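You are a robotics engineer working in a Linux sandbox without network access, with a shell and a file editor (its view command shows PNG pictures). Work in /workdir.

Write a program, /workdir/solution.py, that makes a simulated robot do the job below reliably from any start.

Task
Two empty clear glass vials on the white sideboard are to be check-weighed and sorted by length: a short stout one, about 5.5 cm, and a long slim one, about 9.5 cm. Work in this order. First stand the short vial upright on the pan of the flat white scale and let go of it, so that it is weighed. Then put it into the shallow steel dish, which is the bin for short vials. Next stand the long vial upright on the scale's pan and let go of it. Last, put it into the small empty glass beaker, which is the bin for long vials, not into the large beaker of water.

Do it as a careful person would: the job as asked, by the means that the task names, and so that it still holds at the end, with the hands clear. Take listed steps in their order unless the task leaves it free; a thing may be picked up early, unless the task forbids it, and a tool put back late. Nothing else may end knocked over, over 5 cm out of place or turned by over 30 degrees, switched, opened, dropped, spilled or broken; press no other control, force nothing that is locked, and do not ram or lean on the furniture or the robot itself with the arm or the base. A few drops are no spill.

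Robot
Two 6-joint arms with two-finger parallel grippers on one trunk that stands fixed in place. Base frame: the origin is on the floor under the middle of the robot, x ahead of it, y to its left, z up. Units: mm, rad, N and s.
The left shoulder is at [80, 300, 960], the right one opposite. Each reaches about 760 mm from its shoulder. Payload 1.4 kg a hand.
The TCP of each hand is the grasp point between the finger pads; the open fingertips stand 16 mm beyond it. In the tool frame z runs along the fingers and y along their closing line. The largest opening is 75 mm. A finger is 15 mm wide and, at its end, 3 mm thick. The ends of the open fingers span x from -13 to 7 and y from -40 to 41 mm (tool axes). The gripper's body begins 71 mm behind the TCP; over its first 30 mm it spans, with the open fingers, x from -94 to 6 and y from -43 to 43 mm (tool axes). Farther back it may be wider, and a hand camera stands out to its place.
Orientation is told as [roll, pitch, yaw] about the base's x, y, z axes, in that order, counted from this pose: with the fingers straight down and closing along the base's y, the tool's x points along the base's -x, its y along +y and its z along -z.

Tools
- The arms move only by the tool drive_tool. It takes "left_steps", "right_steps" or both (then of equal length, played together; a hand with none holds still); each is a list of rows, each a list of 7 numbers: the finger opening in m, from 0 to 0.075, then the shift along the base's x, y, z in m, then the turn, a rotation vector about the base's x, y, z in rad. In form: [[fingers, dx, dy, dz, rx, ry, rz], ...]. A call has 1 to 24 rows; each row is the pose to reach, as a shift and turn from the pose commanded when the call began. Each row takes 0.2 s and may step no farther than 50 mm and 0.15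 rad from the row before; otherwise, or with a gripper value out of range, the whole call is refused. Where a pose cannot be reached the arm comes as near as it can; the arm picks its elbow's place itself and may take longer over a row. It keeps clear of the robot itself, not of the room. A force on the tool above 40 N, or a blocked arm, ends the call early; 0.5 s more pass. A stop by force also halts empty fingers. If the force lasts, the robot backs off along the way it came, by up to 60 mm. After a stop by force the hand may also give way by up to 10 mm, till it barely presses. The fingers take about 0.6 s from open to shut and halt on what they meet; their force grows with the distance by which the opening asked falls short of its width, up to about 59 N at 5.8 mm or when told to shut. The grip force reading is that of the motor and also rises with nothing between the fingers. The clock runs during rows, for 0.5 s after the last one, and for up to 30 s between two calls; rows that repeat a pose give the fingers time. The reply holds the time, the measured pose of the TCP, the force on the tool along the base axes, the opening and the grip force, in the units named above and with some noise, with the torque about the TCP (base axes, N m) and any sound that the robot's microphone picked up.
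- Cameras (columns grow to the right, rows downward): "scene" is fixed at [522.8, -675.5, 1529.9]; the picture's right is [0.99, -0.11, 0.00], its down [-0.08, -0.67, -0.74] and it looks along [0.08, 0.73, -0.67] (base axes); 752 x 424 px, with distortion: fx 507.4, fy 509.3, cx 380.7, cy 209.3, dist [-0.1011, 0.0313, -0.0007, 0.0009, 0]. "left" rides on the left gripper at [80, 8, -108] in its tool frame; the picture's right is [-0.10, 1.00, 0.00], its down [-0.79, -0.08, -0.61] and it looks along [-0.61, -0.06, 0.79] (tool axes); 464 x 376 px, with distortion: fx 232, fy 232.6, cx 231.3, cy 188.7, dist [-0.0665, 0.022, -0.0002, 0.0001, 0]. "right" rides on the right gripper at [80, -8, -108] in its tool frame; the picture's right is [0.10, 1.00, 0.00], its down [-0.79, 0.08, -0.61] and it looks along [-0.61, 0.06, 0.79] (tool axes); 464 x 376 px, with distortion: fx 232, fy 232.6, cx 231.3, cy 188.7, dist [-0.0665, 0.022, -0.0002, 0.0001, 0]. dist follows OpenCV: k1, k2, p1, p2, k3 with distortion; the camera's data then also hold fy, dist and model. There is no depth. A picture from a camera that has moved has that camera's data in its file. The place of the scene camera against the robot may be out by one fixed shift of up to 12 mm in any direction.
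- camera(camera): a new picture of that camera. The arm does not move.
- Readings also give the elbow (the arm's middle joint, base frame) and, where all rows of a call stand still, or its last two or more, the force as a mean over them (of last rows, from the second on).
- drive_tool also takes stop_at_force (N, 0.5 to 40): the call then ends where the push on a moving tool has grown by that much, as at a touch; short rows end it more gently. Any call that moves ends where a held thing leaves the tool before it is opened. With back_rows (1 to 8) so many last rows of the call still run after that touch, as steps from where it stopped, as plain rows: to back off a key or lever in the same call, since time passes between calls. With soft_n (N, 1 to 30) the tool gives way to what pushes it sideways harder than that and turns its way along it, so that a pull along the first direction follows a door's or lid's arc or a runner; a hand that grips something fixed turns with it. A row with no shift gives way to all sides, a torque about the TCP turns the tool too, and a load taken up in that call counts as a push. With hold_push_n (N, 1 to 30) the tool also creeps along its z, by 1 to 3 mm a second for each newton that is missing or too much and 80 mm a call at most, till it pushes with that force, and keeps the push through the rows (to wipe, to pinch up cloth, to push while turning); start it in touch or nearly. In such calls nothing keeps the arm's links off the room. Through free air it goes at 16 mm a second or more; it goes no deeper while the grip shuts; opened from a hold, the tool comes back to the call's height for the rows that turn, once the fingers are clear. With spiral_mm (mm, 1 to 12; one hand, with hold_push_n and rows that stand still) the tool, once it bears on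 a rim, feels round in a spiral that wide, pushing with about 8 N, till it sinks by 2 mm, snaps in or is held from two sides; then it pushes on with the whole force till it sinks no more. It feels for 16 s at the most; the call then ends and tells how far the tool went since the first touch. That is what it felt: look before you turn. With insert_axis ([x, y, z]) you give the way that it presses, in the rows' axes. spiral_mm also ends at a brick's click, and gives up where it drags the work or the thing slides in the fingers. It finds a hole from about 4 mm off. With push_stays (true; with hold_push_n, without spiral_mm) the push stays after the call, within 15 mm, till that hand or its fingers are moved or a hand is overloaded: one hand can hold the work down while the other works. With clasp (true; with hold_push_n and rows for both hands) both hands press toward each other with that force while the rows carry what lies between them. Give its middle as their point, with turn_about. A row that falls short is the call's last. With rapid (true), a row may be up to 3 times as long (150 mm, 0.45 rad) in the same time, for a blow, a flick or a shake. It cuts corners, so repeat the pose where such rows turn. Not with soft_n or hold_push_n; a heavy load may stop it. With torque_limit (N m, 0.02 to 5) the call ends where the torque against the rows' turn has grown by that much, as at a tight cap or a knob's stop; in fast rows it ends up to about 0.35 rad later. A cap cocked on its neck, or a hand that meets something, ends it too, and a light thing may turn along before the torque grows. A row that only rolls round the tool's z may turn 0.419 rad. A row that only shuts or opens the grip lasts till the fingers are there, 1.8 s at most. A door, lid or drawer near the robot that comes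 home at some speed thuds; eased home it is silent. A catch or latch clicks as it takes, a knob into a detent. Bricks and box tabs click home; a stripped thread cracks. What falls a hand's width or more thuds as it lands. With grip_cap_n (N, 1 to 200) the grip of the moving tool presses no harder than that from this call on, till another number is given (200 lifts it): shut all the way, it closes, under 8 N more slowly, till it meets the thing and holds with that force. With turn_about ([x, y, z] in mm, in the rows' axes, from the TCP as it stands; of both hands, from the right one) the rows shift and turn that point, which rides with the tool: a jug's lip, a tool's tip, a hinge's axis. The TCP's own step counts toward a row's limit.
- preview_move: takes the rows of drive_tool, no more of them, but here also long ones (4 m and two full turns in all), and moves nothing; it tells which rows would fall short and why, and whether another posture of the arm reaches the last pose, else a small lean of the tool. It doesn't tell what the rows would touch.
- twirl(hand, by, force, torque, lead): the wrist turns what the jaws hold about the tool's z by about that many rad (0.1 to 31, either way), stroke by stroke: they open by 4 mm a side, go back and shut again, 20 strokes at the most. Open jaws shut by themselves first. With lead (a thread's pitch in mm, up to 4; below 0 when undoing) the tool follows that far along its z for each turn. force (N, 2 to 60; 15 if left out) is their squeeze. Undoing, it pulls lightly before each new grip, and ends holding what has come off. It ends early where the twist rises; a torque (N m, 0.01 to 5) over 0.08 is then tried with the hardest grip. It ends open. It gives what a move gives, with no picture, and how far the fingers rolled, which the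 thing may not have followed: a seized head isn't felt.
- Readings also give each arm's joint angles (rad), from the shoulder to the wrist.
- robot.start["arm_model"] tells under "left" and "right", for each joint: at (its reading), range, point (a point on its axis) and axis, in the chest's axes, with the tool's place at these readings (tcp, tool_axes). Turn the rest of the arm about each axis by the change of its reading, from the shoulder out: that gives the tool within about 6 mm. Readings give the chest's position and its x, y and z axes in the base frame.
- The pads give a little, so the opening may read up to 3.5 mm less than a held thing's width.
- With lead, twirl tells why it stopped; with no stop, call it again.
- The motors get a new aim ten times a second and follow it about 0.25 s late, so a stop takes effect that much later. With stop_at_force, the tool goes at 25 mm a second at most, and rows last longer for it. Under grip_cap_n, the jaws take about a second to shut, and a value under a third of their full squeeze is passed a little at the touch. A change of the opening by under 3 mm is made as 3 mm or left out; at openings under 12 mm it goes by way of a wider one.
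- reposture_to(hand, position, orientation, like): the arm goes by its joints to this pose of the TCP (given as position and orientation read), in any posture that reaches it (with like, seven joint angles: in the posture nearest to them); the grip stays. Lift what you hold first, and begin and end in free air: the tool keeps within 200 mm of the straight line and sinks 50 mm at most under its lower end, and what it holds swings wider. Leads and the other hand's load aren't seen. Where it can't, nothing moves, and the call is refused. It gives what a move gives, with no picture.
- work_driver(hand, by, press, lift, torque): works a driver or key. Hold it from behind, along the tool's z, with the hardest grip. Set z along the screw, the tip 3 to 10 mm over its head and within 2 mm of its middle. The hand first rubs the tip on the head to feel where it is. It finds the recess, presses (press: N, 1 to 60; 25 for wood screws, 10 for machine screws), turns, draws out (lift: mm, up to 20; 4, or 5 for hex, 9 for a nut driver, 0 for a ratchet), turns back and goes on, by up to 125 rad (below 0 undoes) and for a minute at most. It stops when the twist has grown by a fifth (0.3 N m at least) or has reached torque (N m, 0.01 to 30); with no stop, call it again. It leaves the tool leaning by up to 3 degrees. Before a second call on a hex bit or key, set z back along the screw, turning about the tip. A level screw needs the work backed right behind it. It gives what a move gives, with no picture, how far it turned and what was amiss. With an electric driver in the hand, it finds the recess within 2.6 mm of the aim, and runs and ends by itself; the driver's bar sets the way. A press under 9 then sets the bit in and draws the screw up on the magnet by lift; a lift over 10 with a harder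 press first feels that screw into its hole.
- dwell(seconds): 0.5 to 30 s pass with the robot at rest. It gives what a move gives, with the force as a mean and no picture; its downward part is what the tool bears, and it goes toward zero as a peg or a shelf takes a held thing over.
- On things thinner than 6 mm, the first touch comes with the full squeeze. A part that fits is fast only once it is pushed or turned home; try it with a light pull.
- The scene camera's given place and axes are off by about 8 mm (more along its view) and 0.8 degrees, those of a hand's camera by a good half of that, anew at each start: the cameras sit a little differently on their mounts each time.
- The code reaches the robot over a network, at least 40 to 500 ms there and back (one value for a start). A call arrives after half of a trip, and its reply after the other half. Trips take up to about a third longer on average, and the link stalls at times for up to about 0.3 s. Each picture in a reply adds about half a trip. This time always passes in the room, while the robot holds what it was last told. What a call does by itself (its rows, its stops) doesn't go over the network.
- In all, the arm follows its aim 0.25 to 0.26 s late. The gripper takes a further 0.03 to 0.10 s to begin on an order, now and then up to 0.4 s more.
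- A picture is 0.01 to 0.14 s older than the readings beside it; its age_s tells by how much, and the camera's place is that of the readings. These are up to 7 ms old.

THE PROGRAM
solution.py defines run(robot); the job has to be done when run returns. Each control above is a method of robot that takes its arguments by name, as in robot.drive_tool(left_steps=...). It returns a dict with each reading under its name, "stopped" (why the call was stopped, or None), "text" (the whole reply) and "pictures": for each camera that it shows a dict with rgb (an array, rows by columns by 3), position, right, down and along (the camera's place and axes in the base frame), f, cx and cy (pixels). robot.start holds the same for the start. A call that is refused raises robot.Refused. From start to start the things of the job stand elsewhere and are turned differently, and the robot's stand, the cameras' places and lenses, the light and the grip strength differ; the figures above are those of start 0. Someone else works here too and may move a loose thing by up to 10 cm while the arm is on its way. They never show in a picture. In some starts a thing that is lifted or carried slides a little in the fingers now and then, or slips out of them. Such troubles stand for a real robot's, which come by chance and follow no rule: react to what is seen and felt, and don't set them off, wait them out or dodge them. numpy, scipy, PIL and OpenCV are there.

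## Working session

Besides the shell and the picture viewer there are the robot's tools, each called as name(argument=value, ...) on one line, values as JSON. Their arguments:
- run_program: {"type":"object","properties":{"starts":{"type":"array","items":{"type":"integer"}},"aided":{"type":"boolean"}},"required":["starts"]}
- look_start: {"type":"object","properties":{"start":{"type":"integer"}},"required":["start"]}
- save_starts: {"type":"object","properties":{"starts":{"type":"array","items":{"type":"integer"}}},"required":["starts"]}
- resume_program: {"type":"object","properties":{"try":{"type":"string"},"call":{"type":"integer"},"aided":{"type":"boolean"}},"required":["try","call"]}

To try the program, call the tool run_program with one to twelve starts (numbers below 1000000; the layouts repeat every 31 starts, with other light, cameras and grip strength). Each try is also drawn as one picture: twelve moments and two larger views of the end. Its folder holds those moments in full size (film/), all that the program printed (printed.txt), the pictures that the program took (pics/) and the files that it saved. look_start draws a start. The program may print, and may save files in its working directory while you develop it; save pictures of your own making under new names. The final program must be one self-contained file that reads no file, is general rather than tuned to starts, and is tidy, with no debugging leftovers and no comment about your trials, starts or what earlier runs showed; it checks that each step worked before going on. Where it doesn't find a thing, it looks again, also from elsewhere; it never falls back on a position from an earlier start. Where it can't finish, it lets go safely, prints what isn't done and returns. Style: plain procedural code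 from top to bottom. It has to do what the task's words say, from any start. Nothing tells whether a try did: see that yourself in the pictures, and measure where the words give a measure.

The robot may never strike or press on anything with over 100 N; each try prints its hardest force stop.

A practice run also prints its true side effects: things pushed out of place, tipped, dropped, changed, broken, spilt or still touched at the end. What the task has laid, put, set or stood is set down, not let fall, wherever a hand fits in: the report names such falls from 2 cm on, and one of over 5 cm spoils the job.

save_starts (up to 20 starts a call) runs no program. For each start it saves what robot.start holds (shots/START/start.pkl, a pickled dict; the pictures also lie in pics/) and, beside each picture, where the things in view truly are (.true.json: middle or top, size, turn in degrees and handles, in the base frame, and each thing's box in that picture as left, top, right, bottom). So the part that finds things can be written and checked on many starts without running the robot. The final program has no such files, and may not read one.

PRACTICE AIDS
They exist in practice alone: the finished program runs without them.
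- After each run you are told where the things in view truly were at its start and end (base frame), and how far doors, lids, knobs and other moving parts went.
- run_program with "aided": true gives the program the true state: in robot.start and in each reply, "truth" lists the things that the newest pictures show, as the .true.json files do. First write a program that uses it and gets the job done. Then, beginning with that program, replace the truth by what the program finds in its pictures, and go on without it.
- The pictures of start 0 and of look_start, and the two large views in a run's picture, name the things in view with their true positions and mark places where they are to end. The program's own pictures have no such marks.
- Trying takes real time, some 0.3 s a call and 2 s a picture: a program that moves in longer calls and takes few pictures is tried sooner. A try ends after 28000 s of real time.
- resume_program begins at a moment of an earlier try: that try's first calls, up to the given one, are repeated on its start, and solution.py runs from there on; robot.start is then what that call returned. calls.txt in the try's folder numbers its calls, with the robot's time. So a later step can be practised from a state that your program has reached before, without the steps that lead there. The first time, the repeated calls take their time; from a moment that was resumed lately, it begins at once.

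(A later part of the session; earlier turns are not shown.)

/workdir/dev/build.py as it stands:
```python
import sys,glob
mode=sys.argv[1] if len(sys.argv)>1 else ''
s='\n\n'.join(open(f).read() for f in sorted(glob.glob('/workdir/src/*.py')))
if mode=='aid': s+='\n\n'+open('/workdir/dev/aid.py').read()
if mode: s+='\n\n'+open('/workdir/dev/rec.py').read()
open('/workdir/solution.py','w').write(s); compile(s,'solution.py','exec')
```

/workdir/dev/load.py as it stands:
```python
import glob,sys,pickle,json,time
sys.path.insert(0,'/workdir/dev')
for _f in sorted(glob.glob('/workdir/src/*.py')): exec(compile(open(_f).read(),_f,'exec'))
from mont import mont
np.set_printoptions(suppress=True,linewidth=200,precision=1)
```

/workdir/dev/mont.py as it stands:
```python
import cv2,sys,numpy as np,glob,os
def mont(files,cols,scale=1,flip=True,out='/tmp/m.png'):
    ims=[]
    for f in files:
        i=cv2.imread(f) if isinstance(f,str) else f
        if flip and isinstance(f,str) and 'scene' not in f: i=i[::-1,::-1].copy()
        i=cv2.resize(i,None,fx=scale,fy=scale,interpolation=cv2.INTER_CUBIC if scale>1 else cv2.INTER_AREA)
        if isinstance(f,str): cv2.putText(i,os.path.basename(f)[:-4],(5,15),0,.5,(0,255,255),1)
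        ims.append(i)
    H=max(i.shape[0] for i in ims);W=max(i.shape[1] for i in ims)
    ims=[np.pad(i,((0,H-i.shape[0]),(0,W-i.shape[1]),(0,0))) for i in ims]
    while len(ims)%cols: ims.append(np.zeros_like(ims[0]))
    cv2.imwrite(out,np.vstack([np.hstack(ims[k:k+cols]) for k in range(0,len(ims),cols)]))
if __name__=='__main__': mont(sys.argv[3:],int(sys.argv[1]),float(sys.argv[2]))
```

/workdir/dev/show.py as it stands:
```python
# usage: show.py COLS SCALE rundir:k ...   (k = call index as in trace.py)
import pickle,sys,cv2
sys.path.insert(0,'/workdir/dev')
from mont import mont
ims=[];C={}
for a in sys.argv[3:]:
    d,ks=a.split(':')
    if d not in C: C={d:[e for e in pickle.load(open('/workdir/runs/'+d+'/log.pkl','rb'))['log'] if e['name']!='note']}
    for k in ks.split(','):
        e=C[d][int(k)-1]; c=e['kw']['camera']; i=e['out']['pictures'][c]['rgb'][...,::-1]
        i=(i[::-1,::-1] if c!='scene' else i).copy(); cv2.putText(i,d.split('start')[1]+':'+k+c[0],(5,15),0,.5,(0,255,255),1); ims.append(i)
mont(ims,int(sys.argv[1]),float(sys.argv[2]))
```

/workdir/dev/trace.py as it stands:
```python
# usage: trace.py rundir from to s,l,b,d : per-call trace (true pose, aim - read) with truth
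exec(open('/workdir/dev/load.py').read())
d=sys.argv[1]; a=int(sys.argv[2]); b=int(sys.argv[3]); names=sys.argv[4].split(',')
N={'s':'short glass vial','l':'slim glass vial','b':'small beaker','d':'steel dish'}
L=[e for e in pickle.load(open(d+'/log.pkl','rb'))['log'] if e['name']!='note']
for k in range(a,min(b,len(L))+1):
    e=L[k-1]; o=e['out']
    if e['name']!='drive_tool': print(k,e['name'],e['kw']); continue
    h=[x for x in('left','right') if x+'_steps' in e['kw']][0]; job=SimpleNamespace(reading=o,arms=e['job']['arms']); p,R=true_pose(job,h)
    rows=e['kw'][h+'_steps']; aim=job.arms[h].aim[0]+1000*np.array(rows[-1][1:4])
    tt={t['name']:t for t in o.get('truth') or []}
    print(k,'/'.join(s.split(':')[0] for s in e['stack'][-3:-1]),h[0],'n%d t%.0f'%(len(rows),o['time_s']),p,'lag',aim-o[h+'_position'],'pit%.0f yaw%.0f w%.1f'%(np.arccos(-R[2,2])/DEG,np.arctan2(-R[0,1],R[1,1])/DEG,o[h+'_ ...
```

run_program(starts=[1,6,8,11,12,3,5,18,19,30], aided=true)

```text
start 1: the program ran to its end; ended at 252 s after 123 calls; force stops 0; side effects: none; picture: runs/011_start1/film.png
truly, at the start (base frame, mm): short glass vial middle [585.0, 95.0, 827.0], turned 41.0 degrees; kitchen scale pan top [698.0, -20.0, 818.0], turned -90.0 degrees; return dish top [656.0, 242.0, 804.0], turned 95.0 degrees; slim glass vial middle [578.0, -251.0, 847.0], turned 152.0 degrees; small beaker middle [823.0, -187.0, 836.0], turned 22.0 degrees; steel dish middle [656.0, 242.0, 811.0], turned 95.0 degrees; kitchen scale tare button middle [594.0, -75.0, 819.0], slid to -0.0 (shut 0.0, open 2.0); citrus stock bottle middle [730.0, -340.0, 862.0], turned -90.0 degrees; cleaner lid middle [696.0, 450.0, 918.0], turned to -0.0 degrees (shut 0.0, open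 105.0); stock bottle cap middle [730.0, -340.0, 918.0], turned -90.0 degrees; ultrasonic cleaner middle [700.0, 450.0, 857.0], turned -90.0 degrees; amber stock bottle middle [730.0, -440.0, 862.0], turned -90.0 degrees; stock bottle cap middle [730.0, -440.0, 918.0], turned -90.0 degrees; kitchen scale middle [680.0, -20.0, 809.0], turned -90.0 degrees; large beaker middle [650.0, 640.0, 862.0], turned -90.0 degrees; top sideboard drawer middle [662.0, 50.0, 630.0], slid to 0.0 (shut 0.0, open 308.0)
truly, at the end (base frame, mm): short glass vial middle [658.0, 246.0, 831.0], turned 51.0 degrees; kitchen scale pan top [698.0, -20.0, 818.0], turned -90.0 degrees; return dish top [656.0, 242.0, 804.0], turned 94.0 degrees; slim glass vial middle [829.0, -196.0, 850.0], turned 150.0 degrees; small beaker middle [823.0, -187.0, 836.0], turned 22.0 degrees; cleaner lid middle [696.0, 450.0, 918.0], turned to -0.0 degrees (shut 0.0, open 105.0); stock bottle cap middle [730.0, -340.0, 918.0], turned -90.0 degrees; steel dish middle [656.0, 242.0, 811.0], turned 94.0 degrees; stock bottle cap middle [730.0, -440.0, 918.0], turned -90.0 degrees; ultrasonic cleaner middle [700.0, 450.0, 857.0], turned -90.0 degrees; citrus stock bottle middle [730.0, -340.0, 862.0], turned -90.0 degrees; amber stock bottle middle [730.0, -440.0, 862.0], turned -90.0 degrees; kitchen scale tare button middle [594.0, -75.0, 819.0], slid to -0.0 (shut 0.0, open 2.0); large beaker middle [650.0, 640.0, 862.0], turned -90.0 degrees
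truly, parts that move: kitchen scale tare button slides from 0 (shut) to 2 (open) mm: -0 at the start, -0 to -0 on the way, -0 at the end; cleaner lid turns from 0 (shut) to 105 (open) degrees: -0 at the start, -0 to -0 on the way, -0 at the end; top sideboard drawer slides from 0 (shut) to 308 (open) mm: 0 at the start, 0 to 0 on the way, 0 at the end; cleaner start button slides from 0 (shut) to 2 (open) mm: -0 at the start, -0 to -0 on the way, -0 at the end; middle sideboard drawer slides from 0 (shut) to 308 (open) mm: 0 at the start, 0 to 0 on the way, 0 at the end
Done: both vials are weighed and sorted.

start 6: the program ran to its end; ended at 244 s after 120 calls; force stops 0; side effects: none; picture: runs/011_start6/film.png
truly, at the start (base frame, mm): short glass vial middle [581.0, 89.0, 827.0], turned -173.0 degrees; kitchen scale pan top [698.0, -20.0, 818.0], turned -90.0 degrees; return dish top [615.0, 258.0, 804.0], turned 103.0 degrees; slim glass vial middle [642.0, -174.0, 847.0], turned -120.0 degrees; small beaker middle [826.0, -237.0, 836.0], turned 172.0 degrees; steel dish middle [615.0, 258.0, 811.0], turned 103.0 degrees; cleaner start button middle [627.0, 450.0, 839.0], slid to -0.0 (shut 0.0, open 2.0); kitchen scale tare button middle [594.0, -75.0, 819.0], slid to -0.0 (shut 0.0, open 2.0); cleaner lid middle [696.0, 450.0, 918.0], turned to -0.0 degrees (shut 0.0, open 105.0); citrus stock bottle middle [730.0, -340.0, 862.0], turned -90.0 degrees; stock bottle cap middle [730.0, -340.0, 918.0], turned -90.0 degrees; ultrasonic cleaner middle [700.0, 450.0, 857.0], turned -90.0 degrees; amber stock bottle middle [730.0, -440.0, 862.0], turned -90.0 degrees; stock bottle cap middle [730.0, -440.0, 918.0], turned -90.0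 degrees; kitchen scale middle [680.0, -20.0, 809.0], turned -90.0 degrees; large beaker middle [650.0, 640.0, 862.0], turned -90.0 degrees
truly, at the end (base frame, mm): short glass vial middle [616.0, 259.0, 831.0], turned -125.0 degrees; kitchen scale pan top [698.0, -20.0, 818.0], turned -90.0 degrees; return dish top [615.0, 258.0, 804.0], turned 103.0 degrees; slim glass vial middle [834.0, -239.0, 850.0], turned -103.0 degrees; small beaker middle [825.0, -237.0, 836.0], turned 172.0 degrees; cleaner start button middle [627.0, 450.0, 839.0], slid to -0.0 (shut 0.0, open 2.0); steel dish middle [615.0, 258.0, 811.0], turned 103.0 degrees; cleaner lid middle [696.0, 450.0, 918.0], turned to -0.0 degrees (shut 0.0, open 105.0); stock bottle cap middle [730.0, -340.0, 918.0], turned -90.0 degrees; stock bottle cap middle [730.0, -440.0, 918.0], turned -90.0 degrees; ultrasonic cleaner middle [700.0, 450.0, 857.0], turned -90.0 degrees; citrus stock bottle middle [730.0, -340.0, 862.0], turned -90.0 degrees; amber stock bottle middle [730.0, -440.0, 862.0], turned -90.0 degrees; kitchen scale tare button middle [594.0, -75.0, 819.0], slid to -0.0 (shut 0.0, open 2.0); large beaker middle [650.0, 640.0, 862.0], turned -90.0 degrees
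truly, parts that move: cleaner start button slides from 0 (shut) to 2 (open) mm: -0 at the start, -0 to -0 on the way, -0 at the end; kitchen scale tare button slides from 0 (shut) to 2 (open) mm: -0 at the start, -0 to -0 on the way, -0 at the end; cleaner lid turns from 0 (shut) to 105 (open) degrees: -0 at the start, -0 to -0 on the way, -0 at the end; top sideboard drawer slides from 0 (shut) to 308 (open) mm: 0 at the start, 0 to 0 on the way, 0 at the end
Done: both vials are weighed and sorted.

start 8: the program ran to its end; ended at 256 s after 124 calls; force stops 0; side effects: none; picture: runs/011_start8/film.png
truly, at the start (base frame, mm): short glass vial middle [628.0, 48.0, 827.0], turned -97.0 degrees; kitchen scale pan top [648.0, -70.0, 818.0], turned -90.0 degrees; return dish top [637.0, 162.0, 804.0], turned -87.0 degrees; slim glass vial middle [496.0, -268.0, 847.0], turned 94.0 degrees; small beaker middle [737.0, -216.0, 836.0], turned 103.0 degrees; kitchen scale tare button middle [544.0, -125.0, 819.0], slid to -0.0 (shut 0.0, open 2.0); cleaner lid middle [646.0, 400.0, 918.0], turned to -0.0 degrees (shut 0.0, open 105.0); ultrasonic cleaner middle [650.0, 400.0, 857.0], turned -90.0 degrees; steel dish middle [637.0, 162.0, 811.0], turned -87.0 degrees; citrus stock bottle middle [680.0, -390.0, 862.0], turned -90.0 degrees; stock bottle cap middle [680.0, -390.0, 918.0], turned -90.0 degrees; kitchen scale middle [630.0, -70.0, 809.0], turned -90.0 degrees; amber stock bottle middle [680.0, -490.0, 862.0], turned -90.0 degrees; stock bottle cap middle [680.0, -490.0, 918.0], turned -90.0 degrees; large beaker middle [600.0, 590.0, 862.0], turned -90.0 degrees; ultrasonic cleaner cord middle [830.0, 267.0, 824.0]
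truly, at the end (base frame, mm): short glass vial middle [642.0, 163.0, 831.0], turned -66.0 degrees; kitchen scale pan top [648.0, -70.0, 818.0], turned -90.0 degrees; return dish top [637.0, 162.0, 804.0], turned -87.0 degrees; slim glass vial middle [738.0, -217.0, 850.0], turned 97.0 degrees; small beaker middle [737.0, -216.0, 836.0], turned 104.0 degrees; cleaner lid middle [646.0, 400.0, 918.0], turned to -0.0 degrees (shut 0.0, open 105.0); stock bottle cap middle [680.0, -390.0, 918.0], turned -90.0 degrees; ultrasonic cleaner middle [650.0, 400.0, 857.0], turned -90.0 degrees; stock bottle cap middle [680.0, -490.0, 918.0], turned -90.0 degrees; citrus stock bottle middle [680.0, -390.0, 862.0], turned -90.0 degrees; kitchen scale tare button middle [544.0, -125.0, 819.0], slid to -0.0 (shut 0.0, open 2.0); large beaker middle [600.0, 590.0, 862.0], turned -90.0 degrees; amber stock bottle middle [680.0, -490.0, 862.0], turned -90.0 degrees; steel dish middle [637.0, 162.0, 811.0], turned -87.0 degrees; kitchen scale middle [630.0, -70.0, 809.0], turned -90.0 degrees
truly, parts that move: kitchen scale tare button slides from 0 (shut) to 2 (open) mm: -0 at the start, -0 to -0 on the way, -0 at the end; cleaner lid turns from 0 (shut) to 105 (open) degrees: -0 at the start, -0 to -0 on the way, -0 at the end; top sideboard drawer slides from 0 (shut) to 308 (open) mm: 0 at the start, 0 to 0 on the way, 0 at the end; cleaner start button slides from 0 (shut) to 2 (open) mm: -0 at the start, -0 to -0 on the way, -0 at the end
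Done: both vials are weighed and sorted.

start 11: the program ran to its end; ended at 357 s after 159 calls; force stops 0; side effects: none; picture: runs/011_start11/film.png
truly, at the start (base frame, mm): short glass vial middle [480.0, 183.0, 827.0], turned 9.0 degrees; kitchen scale pan top [648.0, -20.0, 818.0], turned -90.0 degrees; return dish top [637.0, 145.0, 804.0], turned -176.0 degrees; slim glass vial middle [490.0, -127.0, 847.0], turned -160.0 degrees; small beaker middle [785.0, -292.0, 836.0], turned -55.0 degrees; kitchen scale tare button middle [544.0, -75.0, 819.0], slid to -0.0 (shut 0.0, open 2.0); citrus stock bottle middle [680.0, -340.0, 862.0], turned -90.0 degrees; stock bottle cap middle [680.0, -340.0, 918.0], turned -90.0 degrees; cleaner lid middle [646.0, 450.0, 918.0], turned to -0.0 degrees (shut 0.0, open 105.0); steel dish middle [637.0, 145.0, 811.0], turned -176.0 degrees; ultrasonic cleaner middle [650.0, 450.0, 857.0], turned -90.0 degrees; amber stock bottle middle [680.0, -440.0, 862.0], turned -90.0 degrees; stock bottle cap middle [680.0, -440.0, 918.0], turned -90.0 degrees; kitchen scale middle [630.0, -20.0, 809.0], turned -90.0 degrees; large beaker middle [600.0, 640.0, 862.0], turned -90.0 degrees; top sideboard drawer middle [612.0, 50.0, 630.0], slid to 0.0 (shut 0.0, open 308.0)
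truly, at the end (base frame, mm): short glass vial middle [640.0, 144.0, 831.0], turned -14.0 degrees; kitchen scale pan top [648.0, -20.0, 818.0], turned -90.0 degrees; return dish top [637.0, 145.0, 804.0], turned -176.0 degrees; slim glass vial middle [809.0, -303.0, 850.0], turned 150.0 degrees; small beaker middle [803.0, -294.0, 836.0], turned -57.0 degrees; cleaner lid middle [646.0, 450.0, 918.0], turned to -0.0 degrees (shut 0.0, open 105.0); stock bottle cap middle [680.0, -340.0, 918.0], turned -90.0 degrees; stock bottle cap middle [680.0, -440.0, 918.0], turned -90.0 degrees; ultrasonic cleaner middle [650.0, 450.0, 857.0], turned -90.0 degrees; citrus stock bottle middle [680.0, -340.0, 862.0], turned -90.0 degrees; amber stock bottle middle [680.0, -440.0, 862.0], turned -90.0 degrees; kitchen scale tare button middle [544.0, -75.0, 819.0], slid to -0.0 (shut 0.0, open 2.0); large beaker middle [600.0, 640.0, 862.0], turned -90.0 degrees; steel dish middle [637.0, 145.0, 811.0], turned -176.0 degrees
truly, parts that move: kitchen scale tare button slides from 0 (shut) to 2 (open) mm: -0 at the start, -0 to -0 on the way, -0 at the end; cleaner lid turns from 0 (shut) to 105 (open) degrees: -0 at the start, -0 to -0 on the way, -0 at the end; top sideboard drawer slides from 0 (shut) to 308 (open) mm: 0 at the start, 0 to 0 on the way, 0 at the end; cleaner start button slides from 0 (shut) to 2 (open) mm: -0 at the start, -0 to -0 on the way, -0 at the end
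Done: both vials are weighed and sorted.

start 12: the program ran to its end; ended at 483 s after 267 calls; force stops 0; side effects: none; picture: runs/011_start12/film.png
truly, at the start (base frame, mm): short glass vial middle [541.0, 47.0, 827.0], turned 88.0 degrees; kitchen scale pan top [698.0, -20.0, 818.0], turned -90.0 degrees; return dish top [670.0, 209.0, 804.0], turned -23.0 degrees; slim glass vial middle [547.0, -168.0, 847.0], turned 119.0 degrees; small beaker middle [657.0, -257.0, 836.0], turned -160.0 degrees; steel dish middle [670.0, 209.0, 811.0], turned -23.0 degrees; kitchen scale tare button middle [594.0, -75.0, 819.0], slid to -0.0 (shut 0.0, open 2.0); cleaner lid middle [696.0, 450.0, 918.0], turned to -0.0 degrees (shut 0.0, open 105.0); citrus stock bottle middle [730.0, -340.0, 862.0], turned -90.0 degrees; stock bottle cap middle [730.0, -340.0, 918.0], turned -90.0 degrees; ultrasonic cleaner middle [700.0, 450.0, 857.0], turned -90.0 degrees; amber stock bottle middle [730.0, -440.0, 862.0], turned -90.0 degrees; stock bottle cap middle [730.0, -440.0, 918.0], turned -90.0 degrees; kitchen scale middle [680.0, -20.0, 809.0], turned -90.0 degrees; large beaker middle [650.0, 640.0, 862.0], turned -90.0 degrees; top sideboard drawer middle [662.0, 50.0, 630.0], slid to 0.0 (shut 0.0, open 308.0)
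truly, at the end (base frame, mm): short glass vial middle [666.0, 213.0, 831.0], turned 75.0 degrees; kitchen scale pan top [698.0, -20.0, 818.0], turned -90.0 degrees; return dish top [670.0, 209.0, 804.0], turned -23.0 degrees; slim glass vial middle [664.0, -255.0, 850.0], turned 93.0 degrees; small beaker middle [660.0, -256.0, 836.0], turned -160.0 degrees; cleaner lid middle [696.0, 450.0, 918.0], turned to -0.0 degrees (shut 0.0, open 105.0); stock bottle cap middle [730.0, -340.0, 918.0], turned -90.0 degrees; ultrasonic cleaner middle [700.0, 450.0, 857.0], turned -90.0 degrees; stock bottle cap middle [730.0, -440.0, 918.0], turned -90.0 degrees; citrus stock bottle middle [730.0, -340.0, 862.0], turned -90.0 degrees; steel dish middle [670.0, 209.0, 811.0], turned -23.0 degrees; amber stock bottle middle [730.0, -440.0, 862.0], turned -90.0 degrees; kitchen scale tare button middle [594.0, -75.0, 819.0], slid to -0.0 (shut 0.0, open 2.0)
truly, parts that move: kitchen scale tare button slides from 0 (shut) to 2 (open) mm: -0 at the start, -0 to -0 on the way, -0 at the end; cleaner lid turns from 0 (shut) to 105 (open) degrees: -0 at the start, -0 to -0 on the way, -0 at the end; top sideboard drawer slides from 0 (shut) to 308 (open) mm: 0 at the start, 0 to 0 on the way, 0 at the end; cleaner start button slides from 0 (shut) to 2 (open) mm: -0 at the start, -0 to -0 on the way, -0 at the end
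Done: both vials are weighed and sorted.

start 3: the program ran to its end; ended at 262 s after 129 calls; force stops 0; side effects: none; picture: runs/011_start3/film.png
truly, at the start (base frame, mm): short glass vial middle [498.0, 10.0, 827.0], turned -30.0 degrees; kitchen scale pan top [648.0, -120.0, 818.0], turned -90.0 degrees; return dish top [546.0, 155.0, 804.0], turned -87.0 degrees; slim glass vial middle [494.0, -220.0, 847.0], turned 17.0 degrees; small beaker middle [637.0, -343.0, 836.0], turned -142.0 degrees; cleaner start button middle [577.0, 350.0, 839.0], slid to -0.0 (shut 0.0, open 2.0); kitchen scale tare button middle [544.0, -175.0, 819.0], slid to -0.0 (shut 0.0, open 2.0); steel dish middle [546.0, 155.0, 811.0], turned -87.0 degrees; cleaner lid middle [646.0, 350.0, 918.0], turned to -0.0 degrees (shut 0.0, open 105.0); ultrasonic cleaner middle [650.0, 350.0, 857.0], turned -90.0 degrees; kitchen scale middle [630.0, -120.0, 809.0], turned -90.0 degrees; large beaker middle [600.0, 540.0, 862.0], turned -90.0 degrees; citrus stock bottle middle [680.0, -440.0, 862.0], turned -90.0 degrees; stock bottle cap middle [680.0, -440.0, 918.0], turned -90.0 degrees; amber stock bottle middle [680.0, -540.0, 862.0], turned -90.0 degrees; stock bottle cap middle [680.0, -540.0, 918.0], turned -90.0 degrees
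truly, at the end (base frame, mm): short glass vial middle [544.0, 156.0, 831.0], turned -46.0 degrees; kitchen scale pan top [648.0, -120.0, 818.0], turned -90.0 degrees; return dish top [546.0, 155.0, 804.0], turned -87.0 degrees; slim glass vial middle [655.0, -347.0, 850.0], turned -4.0 degrees; small beaker middle [644.0, -346.0, 836.0], turned -143.0 degrees; cleaner lid middle [646.0, 350.0, 918.0], turned to -0.0 degrees (shut 0.0, open 105.0); ultrasonic cleaner middle [650.0, 350.0, 857.0], turned -90.0 degrees; kitchen scale tare button middle [544.0, -175.0, 819.0], slid to -0.0 (shut 0.0, open 2.0); stock bottle cap middle [680.0, -440.0, 918.0], turned -90.0 degrees; large beaker middle [600.0, 540.0, 862.0], turned -90.0 degrees; steel dish middle [546.0, 155.0, 811.0], turned -87.0 degrees; citrus stock bottle middle [680.0, -440.0, 862.0], turned -90.0 degrees; stock bottle cap middle [680.0, -540.0, 918.0], turned -90.0 degrees; amber stock bottle middle [680.0, -540.0, 862.0], turned -90.0 degrees; kitchen scale middle [630.0, -120.0, 809.0], turned -90.0 degrees
truly, parts that move: cleaner start button slides from 0 (shut) to 2 (open) mm: -0 at the start, -0 to -0 on the way, -0 at the end; kitchen scale tare button slides from 0 (shut) to 2 (open) mm: -0 at the start, -0 to -0 on the way, -0 at the end; cleaner lid turns from 0 (shut) to 105 (open) degrees: -0 at the start, -0 to -0 on the way, -0 at the end; top sideboard drawer slides from 0 (shut) to 308 (open) mm: 0 at the start, 0 to 0 on the way, 0 at the end
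Done: both vials are weighed and sorted.

start 5: the program ran to its end; ended at 245 s after 127 calls; force stops 0; side effects: none; picture: runs/011_start5/film.png
truly, at the start (base frame, mm): short glass vial middle [626.0, 52.0, 827.0], turned 160.0 degrees; kitchen scale pan top [648.0, -70.0, 818.0], turned -90.0 degrees; return dish top [587.0, 154.0, 804.0], turned 13.0 degrees; slim glass vial middle [614.0, -293.0, 847.0], turned -170.0 degrees; small beaker middle [795.0, -271.0, 836.0], turned -97.0 degrees; kitchen scale tare button middle [544.0, -125.0, 819.0], slid to -0.0 (shut 0.0, open 2.0); steel dish middle [587.0, 154.0, 811.0], turned 13.0 degrees; cleaner lid middle [646.0, 400.0, 918.0], turned to -0.0 degrees (shut 0.0, open 105.0); ultrasonic cleaner middle [650.0, 400.0, 857.0], turned -90.0 degrees; citrus stock bottle middle [680.0, -390.0, 862.0], turned -90.0 degrees; stock bottle cap middle [680.0, -390.0, 918.0], turned -90.0 degrees; kitchen scale middle [630.0, -70.0, 809.0], turned -90.0 degrees; amber stock bottle middle [680.0, -490.0, 862.0], turned -90.0 degrees; stock bottle cap middle [680.0, -490.0, 918.0], turned -90.0 degrees; large beaker middle [600.0, 590.0, 862.0], turned -90.0 degrees; ultrasonic cleaner cord middle [830.0, 267.0, 824.0]
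truly, at the end (base frame, mm): short glass vial middle [569.0, 149.0, 831.0], turned 179.0 degrees; kitchen scale pan top [648.0, -70.0, 818.0], turned -90.0 degrees; return dish top [587.0, 154.0, 804.0], turned 13.0 degrees; slim glass vial middle [793.0, -274.0, 850.0], turned -176.0 degrees; small beaker middle [795.0, -271.0, 836.0], turned -97.0 degrees; cleaner lid middle [646.0, 400.0, 918.0], turned to -0.0 degrees (shut 0.0, open 105.0); stock bottle cap middle [680.0, -390.0, 918.0], turned -90.0 degrees; ultrasonic cleaner middle [650.0, 400.0, 857.0], turned -90.0 degrees; stock bottle cap middle [680.0, -490.0, 918.0], turned -90.0 degrees; citrus stock bottle middle [680.0, -390.0, 862.0], turned -90.0 degrees; kitchen scale tare button middle [544.0, -125.0, 819.0], slid to -0.0 (shut 0.0, open 2.0); steel dish middle [587.0, 154.0, 811.0], turned 13.0 degrees; amber stock bottle middle [680.0, -490.0, 862.0], turned -90.0 degrees; kitchen scale middle [630.0, -70.0, 809.0], turned -90.0 degrees
truly, parts that move: kitchen scale tare button slides from 0 (shut) to 2 (open) mm: -0 at the start, -0 to -0 on the way, -0 at the end; cleaner lid turns from 0 (shut) to 105 (open) degrees: -0 at the start, -0 to -0 on the way, -0 at the end; top sideboard drawer slides from 0 (shut) to 308 (open) mm: 0 at the start, 0 to 0 on the way, 0 at the end; cleaner start button slides from 0 (shut) to 2 (open) mm: -0 at the start, -0 to -0 on the way, -0 at the end; middle sideboard drawer slides from 0 (shut) to 308 (open) mm: 0 at the start, 0 to 0 on the way, 0 at the end
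Done: both vials are weighed and sorted.

start 18: the program ran to its end; ended at 268 s after 124 calls; force stops 0; side effects: none; picture: runs/011_start18/film.png
truly, at the start (base frame, mm): short glass vial middle [607.0, 2.0, 827.0], turned -32.0 degrees; kitchen scale pan top [698.0, -120.0, 818.0], turned -90.0 degrees; return dish top [689.0, 146.0, 804.0], turned -73.0 degrees; slim glass vial middle [667.0, -294.0, 847.0], turned 12.0 degrees; small beaker middle [804.0, -334.0, 836.0], turned 101.0 degrees; cleaner start button middle [627.0, 350.0, 839.0], slid to -0.0 (shut 0.0, open 2.0); cleaner lid middle [696.0, 350.0, 918.0], turned to -0.0 degrees (shut 0.0, open 105.0); ultrasonic cleaner middle [700.0, 350.0, 857.0], turned -90.0 degrees; steel dish middle [689.0, 146.0, 811.0], turned -73.0 degrees; kitchen scale middle [680.0, -120.0, 809.0], turned -90.0 degrees; large beaker middle [650.0, 540.0, 862.0], turned -90.0 degrees; citrus stock bottle middle [730.0, -440.0, 862.0], turned -90.0 degrees; stock bottle cap middle [730.0, -440.0, 918.0], turned -90.0 degrees; amber stock bottle middle [730.0, -540.0, 862.0], turned -90.0 degrees; stock bottle cap middle [730.0, -540.0, 918.0], turned -90.0 degrees; top sideboard drawer middle [662.0, -50.0, 630.0], slid to 0.0 (shut 0.0, open 308.0)
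truly, at the end (base frame, mm): short glass vial middle [690.0, 145.0, 831.0], turned -50.0 degrees; kitchen scale pan top [698.0, -120.0, 818.0], turned -90.0 degrees; return dish top [689.0, 146.0, 804.0], turned -73.0 degrees; slim glass vial middle [805.0, -336.0, 850.0], turned -4.0 degrees; small beaker middle [804.0, -334.0, 836.0], turned 100.0 degrees; cleaner start button middle [627.0, 350.0, 839.0], slid to -0.0 (shut 0.0, open 2.0); cleaner lid middle [696.0, 350.0, 918.0], turned to -0.0 degrees (shut 0.0, open 105.0); kitchen scale tare button middle [594.0, -175.0, 819.0], slid to -0.0 (shut 0.0, open 2.0); ultrasonic cleaner middle [700.0, 350.0, 857.0], turned -90.0 degrees; large beaker middle [650.0, 540.0, 862.0], turned -90.0 degrees; stock bottle cap middle [730.0, -440.0, 918.0], turned -90.0 degrees; citrus stock bottle middle [730.0, -440.0, 862.0], turned -90.0 degrees; stock bottle cap middle [730.0, -540.0, 918.0], turned -90.0 degrees; amber stock bottle middle [730.0, -540.0, 862.0], turned -90.0 degrees; steel dish middle [689.0, 146.0, 811.0], turned -73.0 degrees; kitchen scale middle [680.0, -120.0, 809.0], turned -90.0 degrees
truly, parts that move: cleaner start button slides from 0 (shut) to 2 (open) mm: -0 at the start, -0 to -0 on the way, -0 at the end; cleaner lid turns from 0 (shut) to 105 (open) degrees: -0 at the start, -0 to -0 on the way, -0 at the end; top sideboard drawer slides from 0 (shut) to 308 (open) mm: 0 at the start, 0 to 0 on the way, 0 at the end; kitchen scale tare button slides from 0 (shut) to 2 (open) mm: -0 at the start, -0 to -0 on the way, -0 at the end; middle sideboard drawer slides from 0 (shut) to 308 (open) mm: 0 at the start, 0 to 0 on the way, 0 at the end
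Done: both vials are weighed and sorted.

start 19: the program ran to its end; ended at 260 s after 143 calls; force stops 0; side effects: none; picture: runs/011_start19/film.png
truly, at the start (base frame, mm): short glass vial middle [512.0, 72.0, 827.0], turned -78.0 degrees; kitchen scale pan top [648.0, -70.0, 818.0], turned -90.0 degrees; return dish top [635.0, 186.0, 804.0], turned -22.0 degrees; slim glass vial middle [536.0, -214.0, 847.0], turned 120.0 degrees; small beaker middle [825.0, -262.0, 836.0], turned 109.0 degrees; kitchen scale tare button middle [544.0, -125.0, 819.0], slid to -0.0 (shut 0.0, open 2.0); cleaner lid middle [646.0, 400.0, 918.0], turned to -0.0 degrees (shut 0.0, open 105.0); steel dish middle [635.0, 186.0, 811.0], turned -22.0 degrees; ultrasonic cleaner middle [650.0, 400.0, 857.0], turned -90.0 degrees; citrus stock bottle middle [680.0, -390.0, 862.0], turned -90.0 degrees; stock bottle cap middle [680.0, -390.0, 918.0], turned -90.0 degrees; kitchen scale middle [630.0, -70.0, 809.0], turned -90.0 degrees; amber stock bottle middle [680.0, -490.0, 862.0], turned -90.0 degrees; stock bottle cap middle [680.0, -490.0, 918.0], turned -90.0 degrees; large beaker middle [600.0, 590.0, 862.0], turned -90.0 degrees; ultrasonic cleaner cord middle [830.0, 267.0, 824.0]
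truly, at the end (base frame, mm): short glass vial middle [639.0, 187.0, 831.0], turned -47.0 degrees; kitchen scale pan top [648.0, -70.0, 818.0], turned -90.0 degrees; return dish top [635.0, 186.0, 804.0], turned -22.0 degrees; slim glass vial middle [829.0, -269.0, 850.0], turned 68.0 degrees; small beaker middle [824.0, -263.0, 836.0], turned 108.0 degrees; cleaner lid middle [646.0, 400.0, 918.0], turned to -0.0 degrees (shut 0.0, open 105.0); stock bottle cap middle [680.0, -390.0, 918.0], turned -90.0 degrees; ultrasonic cleaner middle [650.0, 400.0, 857.0], turned -90.0 degrees; stock bottle cap middle [680.0, -490.0, 918.0], turned -90.0 degrees; citrus stock bottle middle [680.0, -390.0, 862.0], turned -90.0 degrees; kitchen scale tare button middle [544.0, -125.0, 819.0], slid to -0.0 (shut 0.0, open 2.0); large beaker middle [600.0, 590.0, 862.0], turned -90.0 degrees; amber stock bottle middle [680.0, -490.0, 862.0], turned -90.0 degrees; steel dish middle [635.0, 186.0, 811.0], turned -22.0 degrees; kitchen scale middle [630.0, -70.0, 809.0], turned -90.0 degrees
truly, parts that move: kitchen scale tare button slides from 0 (shut) to 2 (open) mm: -0 at the start, -0 to -0 on the way, -0 at the end; cleaner lid turns from 0 (shut) to 105 (open) degrees: -0 at the start, -0 to -0 on the way, -0 at the end; top sideboard drawer slides from 0 (shut) to 308 (open) mm: 0 at the start, 0 to 0 on the way, 0 at the end; cleaner start button slides from 0 (shut) to 2 (open) mm: -0 at the start, -0 to -0 on the way, -0 at the end
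Done: both vials are weighed and sorted.

start 30: the program ran to its end; ended at 267 s after 140 calls; force stops 0; side effects: none; picture: runs/011_start30/film.png
truly, at the start (base frame, mm): short glass vial middle [511.0, 51.0, 827.0], turned 16.0 degrees; kitchen scale pan top [648.0, -120.0, 818.0], turned -90.0 degrees; return dish top [712.0, 72.0, 804.0], turned 13.0 degrees; slim glass vial middle [535.0, -229.0, 847.0], turned 85.0 degrees; small beaker middle [727.0, -267.0, 836.0], turned -168.0 degrees; cleaner start button middle [577.0, 350.0, 839.0], slid to -0.0 (shut 0.0, open 2.0); kitchen scale tare button middle [544.0, -175.0, 819.0], slid to -0.0 (shut 0.0, open 2.0); cleaner lid middle [646.0, 350.0, 918.0], turned to -0.0 degrees (shut 0.0, open 105.0); ultrasonic cleaner middle [650.0, 350.0, 857.0], turned -90.0 degrees; kitchen scale middle [630.0, -120.0, 809.0], turned -90.0 degrees; large beaker middle [600.0, 540.0, 862.0], turned -90.0 degrees; citrus stock bottle middle [680.0, -440.0, 862.0], turned -90.0 degrees; stock bottle cap middle [680.0, -440.0, 918.0], turned -90.0 degrees; amber stock bottle middle [680.0, -540.0, 862.0], turned -90.0 degrees; stock bottle cap middle [680.0, -540.0, 918.0], turned -90.0 degrees; steel dish middle [712.0, 72.0, 811.0], turned 13.0 degrees
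truly, at the end (base frame, mm): short glass vial middle [687.0, 84.0, 831.0], turned 58.0 degrees; kitchen scale pan top [648.0, -120.0, 818.0], turned -90.0 degrees; return dish top [712.0, 72.0, 804.0], turned 13.0 degrees; slim glass vial middle [730.0, -273.0, 850.0], turned 92.0 degrees; small beaker middle [728.0, -269.0, 836.0], turned -169.0 degrees; cleaner lid middle [646.0, 350.0, 918.0], turned to -0.0 degrees (shut 0.0, open 105.0); kitchen scale tare button middle [544.0, -175.0, 819.0], slid to -0.0 (shut 0.0, open 2.0); ultrasonic cleaner middle [650.0, 350.0, 857.0], turned -90.0 degrees; stock bottle cap middle [680.0, -440.0, 918.0], turned -90.0 degrees; citrus stock bottle middle [680.0, -440.0, 862.0], turned -90.0 degrees; stock bottle cap middle [680.0, -540.0, 918.0], turned -90.0 degrees; amber stock bottle middle [680.0, -540.0, 862.0], turned -90.0 degrees; kitchen scale middle [630.0, -120.0, 809.0], turned -90.0 degrees
truly, parts that move: cleaner start button slides from 0 (shut) to 2 (open) mm: -0 at the start, -0 to -0 on the way, -0 at the end; kitchen scale tare button slides from 0 (shut) to 2 (open) mm: -0 at the start, -0 to -0 on the way, -0 at the end; cleaner lid turns from 0 (shut) to 105 (open) degrees: -0 at the start, -0 to -0 on the way, -0 at the end; top sideboard drawer slides from 0 (shut) to 308 (open) mm: 0 at the start, 0 to 0 on the way, 0 at the end
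Done: both vials are weighed and sorted.
```

```bash
cd /workdir; cp -r src dev/old3; python3 dev/build.py; cp solution.py dev/solution_v1.py; python3 dev/rep.py 0 runs/011_*; python3 dev/rep.py 1 runs/011_start{11,3} | grep -v -e release -e "short vial shifts"| cut -c1-170
```

```text
== 011_start1 OK t0/0 123 calls r0/2 r0/1 r0/0 r21/17
== 011_start11 OK t0/0 159 calls weak0.14 NO:take weak0.12 r0/1 r0/2 r0/2 beaker6 beaker4 beaker4 beaker4 NO:lower_into_beaker YES:bin_moved r19/12
== 011_start12 OK t0/0 267 calls NO:feel_down NO:feel_down NO:feel_down NO:set_down NO:feel_down NO:feel_down NO:feel_down NO:set_down let_go r0/0 r0/9 r0/1 r2/0 beaker3
== 011_start18 OK t0/0 124 calls r0/1 r0/7 r0/1 r5/12
== 011_start19 OK t0/0 143 calls r0/1 r0/3 r0/3 r20/18
== 011_start3 OK t0/0 129 calls r0/1 r0/1 r0/1 beaker8 beaker5 r14/1
== 011_start30 OK t0/0 140 calls r0/3 stop let_go r11/3 r0/2 r7/3
== 011_start5 OK t0/0 127 calls r0/1 weak0.17 r0/2 r0/1 r4/4
== 011_start6 OK t0/0 120 calls r0/1 r0/1 r1/3 r22/22
== 011_start8 OK t0/0 124 calls r0/2 r0/4 r0/1 r9/3
== 011_start11 OK t0/0 159 calls weak0.14 NO:take weak0.12 r0/1 r0/2 r0/2 beaker6 beaker4 beaker4 beaker4 NO:lower_into_beaker YES:bin_moved r19/12
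   26 sight short vial -> ([ 2.4 -1.8  0. ] 0.14)  err [1.4 2.1]
   28 take  -> None  
   36 sight short vial -> ([0. 0. 0.] 0.12)  err [0.8 0.2]
   127 travel left -> False  
   129 update_lean  -> None  err(ahead,side,up) [17.8  1.7 -3.8] tilt est 6 true 7 foot 897
   129 relocate beaker -> True  err [-1.2 -9. ] score 0.73
   129 hover beaker -> [ 781.  -291.1  812.     0.1   -0.5   34.     6.7]  err(ahead,side,up) [17.8  1.7 -3.8] tilt est 6 true 7 foot 897
   131   beaker shifts [6. 0. 0.] tilt 0->0 in set_down/lower_into_beaker/move
   132   beaker shifts [4. 0. 0.] tilt 0->0 in set_down/lower_into_beaker/settle/nudge
   133   beaker shifts [4. 0. 0.] tilt 0->0 in set_down/lower_into_beaker/settle/nudge
   134   beaker shifts [ 4. -1.  0.] tilt 0->0 in set_down/lower_into_beaker/settle/nudge
   134 lower_into_beaker right -> False  err(ahead,side,up) [14.1  2.2 -5.3] tilt est 13 true 14 foot 870 vial-beaker [-38.2  -5.9]
   137 travel left -> False  
   139 update_grip  -> None  err(ahead,side,up) [16.9  1.3  4.3] tilt est 4 true 5 foot 897
   139 relocate beaker -> True  err [-2.2 -8.8] score 0.72
   140 travel left -> False  
   141 relocate beaker -> True  err [  3.3 -11.3] score 0.68
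   142 travel left -> False  
   143 bin_moved left beaker -> True  
   147 travel left -> False  
   152 lower_into_beaker right -> True  err(ahead,side,up) [-4.5  1.8 -6.1] tilt est 8 true 12 foot 822 vial-beaker [ 0.7 -5.3]
   153   long vial shifts [  8.  -4. -20.] tilt 12->0 in set_down/back_off/set_fingers
== 011_start3 OK t0/0 129 calls r0/1 r0/1 r0/1 beaker8 beaker5 r14/1
   28 take  -> {hand=right width=20.4 pitch=0.8 foot=[23.8  0.  21.8]}  err(ahead,side,up) [ 9.6 -2.5  0.4] tilt est 0 true 1 foot 824
   29 update_grip  -> None  err(ahead,side,up) [ 9.6 -2.5 -2.6] tilt est 0 true 1 foot 824
   33 update_grip  -> None  err(ahead,side,up) [12.3 -1.6 -4.5] tilt est 1 true 2 foot 845
   33 update_lean  -> None  err(ahead,side,up) [12.3 -1.6 -4.5] tilt est 1 true 2 foot 845
   33 hover scale -> [ 645.8 -116.   818.     0.     0.1   52.    -0.3]  err(ahead,side,up) [12.3 -1.6 -4.5] tilt est 1 true 2 foot 845
   39 feel_down right -> True  err(ahead,side,up) [11.3 -0.7 -5.1] tilt est 0 true 1 foot 818
   44 sight short vial -> ([-0.8  5.2 -0. ] 0.33)  err [11.4 -0.3]
   119 update_lean  -> None  err(ahead,side,up) [-14.   -0.7  -2.3] tilt est 3 true 1 foot 892
   119 relocate beaker -> True  err [  6.8 -11. ] score 0.61
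   119 hover beaker -> [ 639.5 -346.5  815.     0.    -0.1   34.     5.3]  err(ahead,side,up) [-14.   -0.7  -2.3] tilt est 3 true 1 foot 892
   121   beaker shifts [ 7. -1.  4.] tilt 0->10 in set_down/lower_into_beaker/move
   122   beaker shifts [ 1. -1.  1.] tilt 10->13 in set_down/lower_into_beaker/settle/nudge
   123   beaker shifts [-1. -1. -5.] tilt 13->0 in set_down/lower_into_beaker/move
   123 lower_into_beaker right -> True  err(ahead,side,up) [-16.6  -0.5  -4.1] tilt est 1 true 1 foot 817 vial-beaker [10.  -0.2]
   124   long vial shifts [  1.   0. -14.] tilt 1->0 in set_down/back_off/set_fingers
```

```bash
cd /workdir; python3 dev/rep.py 1 runs/011_start{12,30} | cut -c1-150 | head -40; python3 dev/trace.py runs/011_start12 30 52 s | cut -c1-125
```

```text
== 011_start12 OK t0/0 267 calls NO:feel_down NO:feel_down NO:feel_down NO:set_down NO:feel_down NO:feel_down NO:feel_down NO:set_down let_go r0/0 r0/
   28   short vial shifts [-4.  1.  1.] tilt 0->0 in take/set_fingers
   30 update_grip  -> None  err(ahead,side,up) [  8.4   1.6 -27.9] tilt est 0 true 0 foot 827
   35 update_grip  -> None  err(ahead,side,up) [ 10.3   2.3 -42.4] tilt est 0 true 0 foot 872
   35 update_lean  -> None  err(ahead,side,up) [ 10.3   2.3 -42.4] tilt est 0 true 0 foot 872
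   39 update_grip  -> None  err(ahead,side,up) [ 11.2   2.9 -39. ] tilt est 0 true 0 foot 884
   39 update_lean  -> None  err(ahead,side,up) [ 11.2   2.9 -39. ] tilt est 0 true 0 foot 884
   39 hover scale -> [662.3  -1.7 818.    0.   -0.5  52.    3. ]  err(ahead,side,up) [ 11.2   2.9 -39. ] tilt est 0 true 0 foot 884
   55 feel_down left -> False  err(ahead,side,up) [  9.2   1.7 -40.9] tilt est 0 true 0 foot 818
   60 update_grip  -> None  err(ahead,side,up) [ 10.1   1.2 -40.3] tilt est 0 true 0 foot 884
   60 update_lean  -> None  err(ahead,side,up) [ 10.1   1.2 -40.3] tilt est 0 true 0 foot 884
   60 hover scale -> [662.3  -1.7 818.    0.   -0.5  52.    3. ]  err(ahead,side,up) [ 10.1   1.2 -40.3] tilt est 0 true 0 foot 884
   76 feel_down left -> False  err(ahead,side,up) [  8.9   2.2 -40.9] tilt est 0 true 0 foot 818
   81 update_grip  -> None  err(ahead,side,up) [ 11.1   1.1 -37.5] tilt est 0 true 1 foot 884
   81 update_lean  -> None  err(ahead,side,up) [ 11.1   1.1 -37.5] tilt est 0 true 1 foot 884
   81 hover scale -> [662.3  -1.7 818.    0.   -0.5  52.    3. ]  err(ahead,side,up) [ 11.1   1.1 -37.5] tilt est 0 true 1 foot 884
   97 feel_down left -> False  err(ahead,side,up) [  8.8   1.2 -38.9] tilt est 0 true 1 foot 818
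   98 set_down scale -> False  
   102 update_grip  -> None  err(ahead,side,up) [ 10.5   2.2 -39.8] tilt est 0 true 1 foot 883
   102 update_lean  -> None  err(ahead,side,up) [ 10.5   2.2 -39.8] tilt est 0 true 1 foot 883
   102 hover scale -> [662.3  -1.7 818.    0.   -0.5  52.    3. ]  err(ahead,side,up) [ 10.5   2.2 -39.8] tilt est 0 true 1 foot 883
   118 feel_down left -> False  err(ahead,side,up) [  8.5   1.4 -41. ] tilt est 0 true 1 foot 818
   123 update_grip  -> None  err(ahead,side,up) [ 10.2   1.8 -39.1] tilt est 0 true 0 foot 882
   123 update_lean  -> None  err(ahead,side,up) [ 10.2   1.8 -39.1] tilt est 0 true 0 foot 882
   123 hover scale -> [662.3  -1.7 818.    0.   -0.5  52.    3. ]  err(ahead,side,up) [ 10.2   1.8 -39.1] tilt est 0 true 0 foot 882
   139 feel_down left -> False  err(ahead,side,up) [  8.3   2.4 -41.1] tilt est 0 true 0 foot 818
   144 update_grip  -> None  err(ahead,side,up) [ 10.6   1.  -39.3] tilt est 0 true 0 foot 885
   144 update_lean  -> None  err(ahead,side,up) [ 10.6   1.  -39.3] tilt est 0 true 0 foot 885
   144 hover scale -> [662.3  -1.7 818.    0.   -0.5  52.    3. ]  err(ahead,side,up) [ 10.6   1.  -39.3] tilt est 0 true 0 foot 885
   160 feel_down left -> False  err(ahead,side,up) [  9.    1.7 -41. ] tilt est 1 true 1 foot 818
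   161 set_down scale -> False  
   162   short vial shifts [  0.   0. -64.] tilt 1->0 in let_go/back_off/set_fingers
   163 let_go  -> None  
   187 release short vial foot 818->818 tilt 0->0
   212   short vial shifts [-4.  1. -2.] tilt 9->0 in set_down/back_off/set_fingers
   212 release short vial foot 804->804 tilt 9->0
   239 release long vial foot 818->818 tilt 1->0
   261 lower_into_beaker right -> True  err(ahead,side,up) [-3.3 -2.2 -1. ] tilt est 1 true 0 foot 805 vial-beaker [4.1 0.7]
   262 release long vial foot 805->803 tilt 0->0
   263   beaker shifts [3. 0. 0.] tilt 0->0 in set_down/back_off/move
30 camera {'camera': 'left'}
31 travel/move l n24 t81 [655.6   2.  904.4] lag [ 0.8 -0.  -2.9] pit57 yaw-27 w20.5 s[646, 4, 904] f877 t0 
32 travel/move l n4 t83 [661.4  -0.7 899. ] lag [ 0.6 -0.2 -3.6] pit57 yaw-27 w20.5 s[651, 1, 899] f872 t0 
33 travel/move r n16 t87 [595.6 -79.7 943.8] lag [ 0.5  2.8 -3.1] pit50 yaw53 w3.7 s[652, 1, 899] f872 t0 
34 camera {'camera': 'right'}
35 camera {'camera': 'left'}
36 travel/move l n4 t90 [661.7  -0.  912.1] lag [ 1.8 -1.5 17.5] pit57 yaw-27 w20.5 s[651, 2, 911] f883 t0 
37 travel/move r n4 t91 [595.4 -79.5 943.1] lag [-0.5  2.4 -2.7] pit51 yaw53 w3.7 s[651, 2, 911] f884 t0 
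38 camera {'camera': 'right'}
39 camera {'camera': 'left'}
40 feel_down/move l n5 t94 [659.8  -0.4 887.1] lag [ 0.9 -0.3 -5.3] pit57 yaw-27 w20.5 s[650, 2, 887] f860 t1 
41 feel_down/nudge l n3 t95 [660.4  -0.9 887.1] lag [ 0.2  0.3 -8.3] pit57 yaw-27 w20.5 s[651, 2, 887] f860 t0 
42 feel_down/nudge l n3 t96 [660.3  -0.5 883.3] lag [ 0.3 -0.1 -7.5] pit57 yaw-27 w20.5 s[651, 2, 883] f856 t1 
43 feel_down/nudge l n3 t98 [660.   -0.8 880.9] lag [ 0.5  0.2 -8.1] pit57 yaw-27 w20.5 s[651, 2, 881] f853 t0 
44 feel_down/nudge l n3 t99 [659.5  -1.3 878.1] lag [ 0.9  0.7 -8.3] pit57 yaw-27 w20.5 s[651, 2, 878] f851 t0 
45 feel_down/nudge l n3 t101 [659.5  -0.7 873.2] lag [ 0.8  0.2 -6.4] pit57 yaw-27 w20.5 s[651, 2, 873] f845 t1 
46 feel_down/nudge l n3 t102 [659.3   0.1 870.1] lag [ 1.  -0.6 -6.3] pit57 yaw-27 w20.5 s[650, 2, 870] f843 t1 
47 feel_down/nudge l n3 t103 [660.2  -0.6 869.7] lag [ 0.   0.2 -8.9] pit57 yaw-27 w20.5 s[651, 2, 870] f842 t0 
48 feel_down/nudge l n3 t105 [660.   -0.6 866.2] lag [ 0.1  0.2 -8.4] pit57 yaw-27 w20.5 s[651, 2, 866] f839 t0 
49 feel_down/nudge l n3 t106 [660.   -0.2 862.6] lag [ 0.  -0.1 -7.7] pit57 yaw-27 w20.5 s[651, 2, 863] f835 t0 
50 feel_down/nudge l n3 t108 [659.7  -0.4 857.8] lag [ 0.3  0.1 -6. ] pit57 yaw-27 w20.5 s[651, 2, 858] f830 t1 
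51 feel_down/nudge l n3 t109 [659.4  -0.5 853.8] lag [ 0.5  0.2 -5. ] pit57 yaw-27 w20.5 s[651, 2, 854] f826 t1 
52 feel_down/nudge l n3 t110 [658.6  -0.1 851.1] lag [ 1.2 -0.1 -5.2] pit57 yaw-27 w20.5 s[650, 2, 851] f823 t1 
```

```bash
cd /workdir; python3 dev/show.py 3 1.0 011_start12:30,35,34 011_start11:128,138 011_start3:118; python3 dev/trace.py runs/011_start11 126 127 l | cut -c1-125;  python3 dev/trace.py runs/011_start30 64 72 s | cut -c1-175
```

```text
126 travel/move l n24 t282 [642.6 -59.9 961.9] lag [-0.5 -2.3 -5.7] pit68 yaw-69 w2.7 l[772, -288, 945] f897 t7 
127 travel/move l n3 t284 [643.3 -62.3 961.4] lag [-1.2 -1.7 -7.9] pit68 yaw-70 w2.7 l[772, -288, 945] f897 t7 
64 camera {'camera': 'left'}
65 travel/move l n12 t131 [576.2 -70.3 881.1] lag [-1.1  2.1 -9.9] pit62 yaw-36 w75.0 s[621, -102, 845] f818 t0 
66 camera {'camera': 'left'}
67 take/move l n14 t135 [ 623.3 -100.6  855.4] lag [-1.2  1.5 -7.5] pit63 yaw-36 w75.0 s[621, -102, 845] f818 t0 
68 camera {'camera': 'left'}
69 settle/nudge l n3 t136 [ 622.5 -101.6  855.5] lag [-1.8  0.5 -8. ] pit63 yaw-36 w75.0 s[621, -102, 845] f818 t0 
70 take/set_fingers l n3 t140 [ 622.9 -101.9  854.8] lag [-2.1  0.8 -7.4] pit62 yaw-36 w20.8 s[620, -100, 846] f818 t1 
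71 take/move l n6 t142 [ 623.2 -101.2  879.1] lag [ 2.2 -1.6 18. ] pit62 yaw-36 w20.8 s[620, -99, 869] f841 t1 
72 camera {'camera': 'left'}
```

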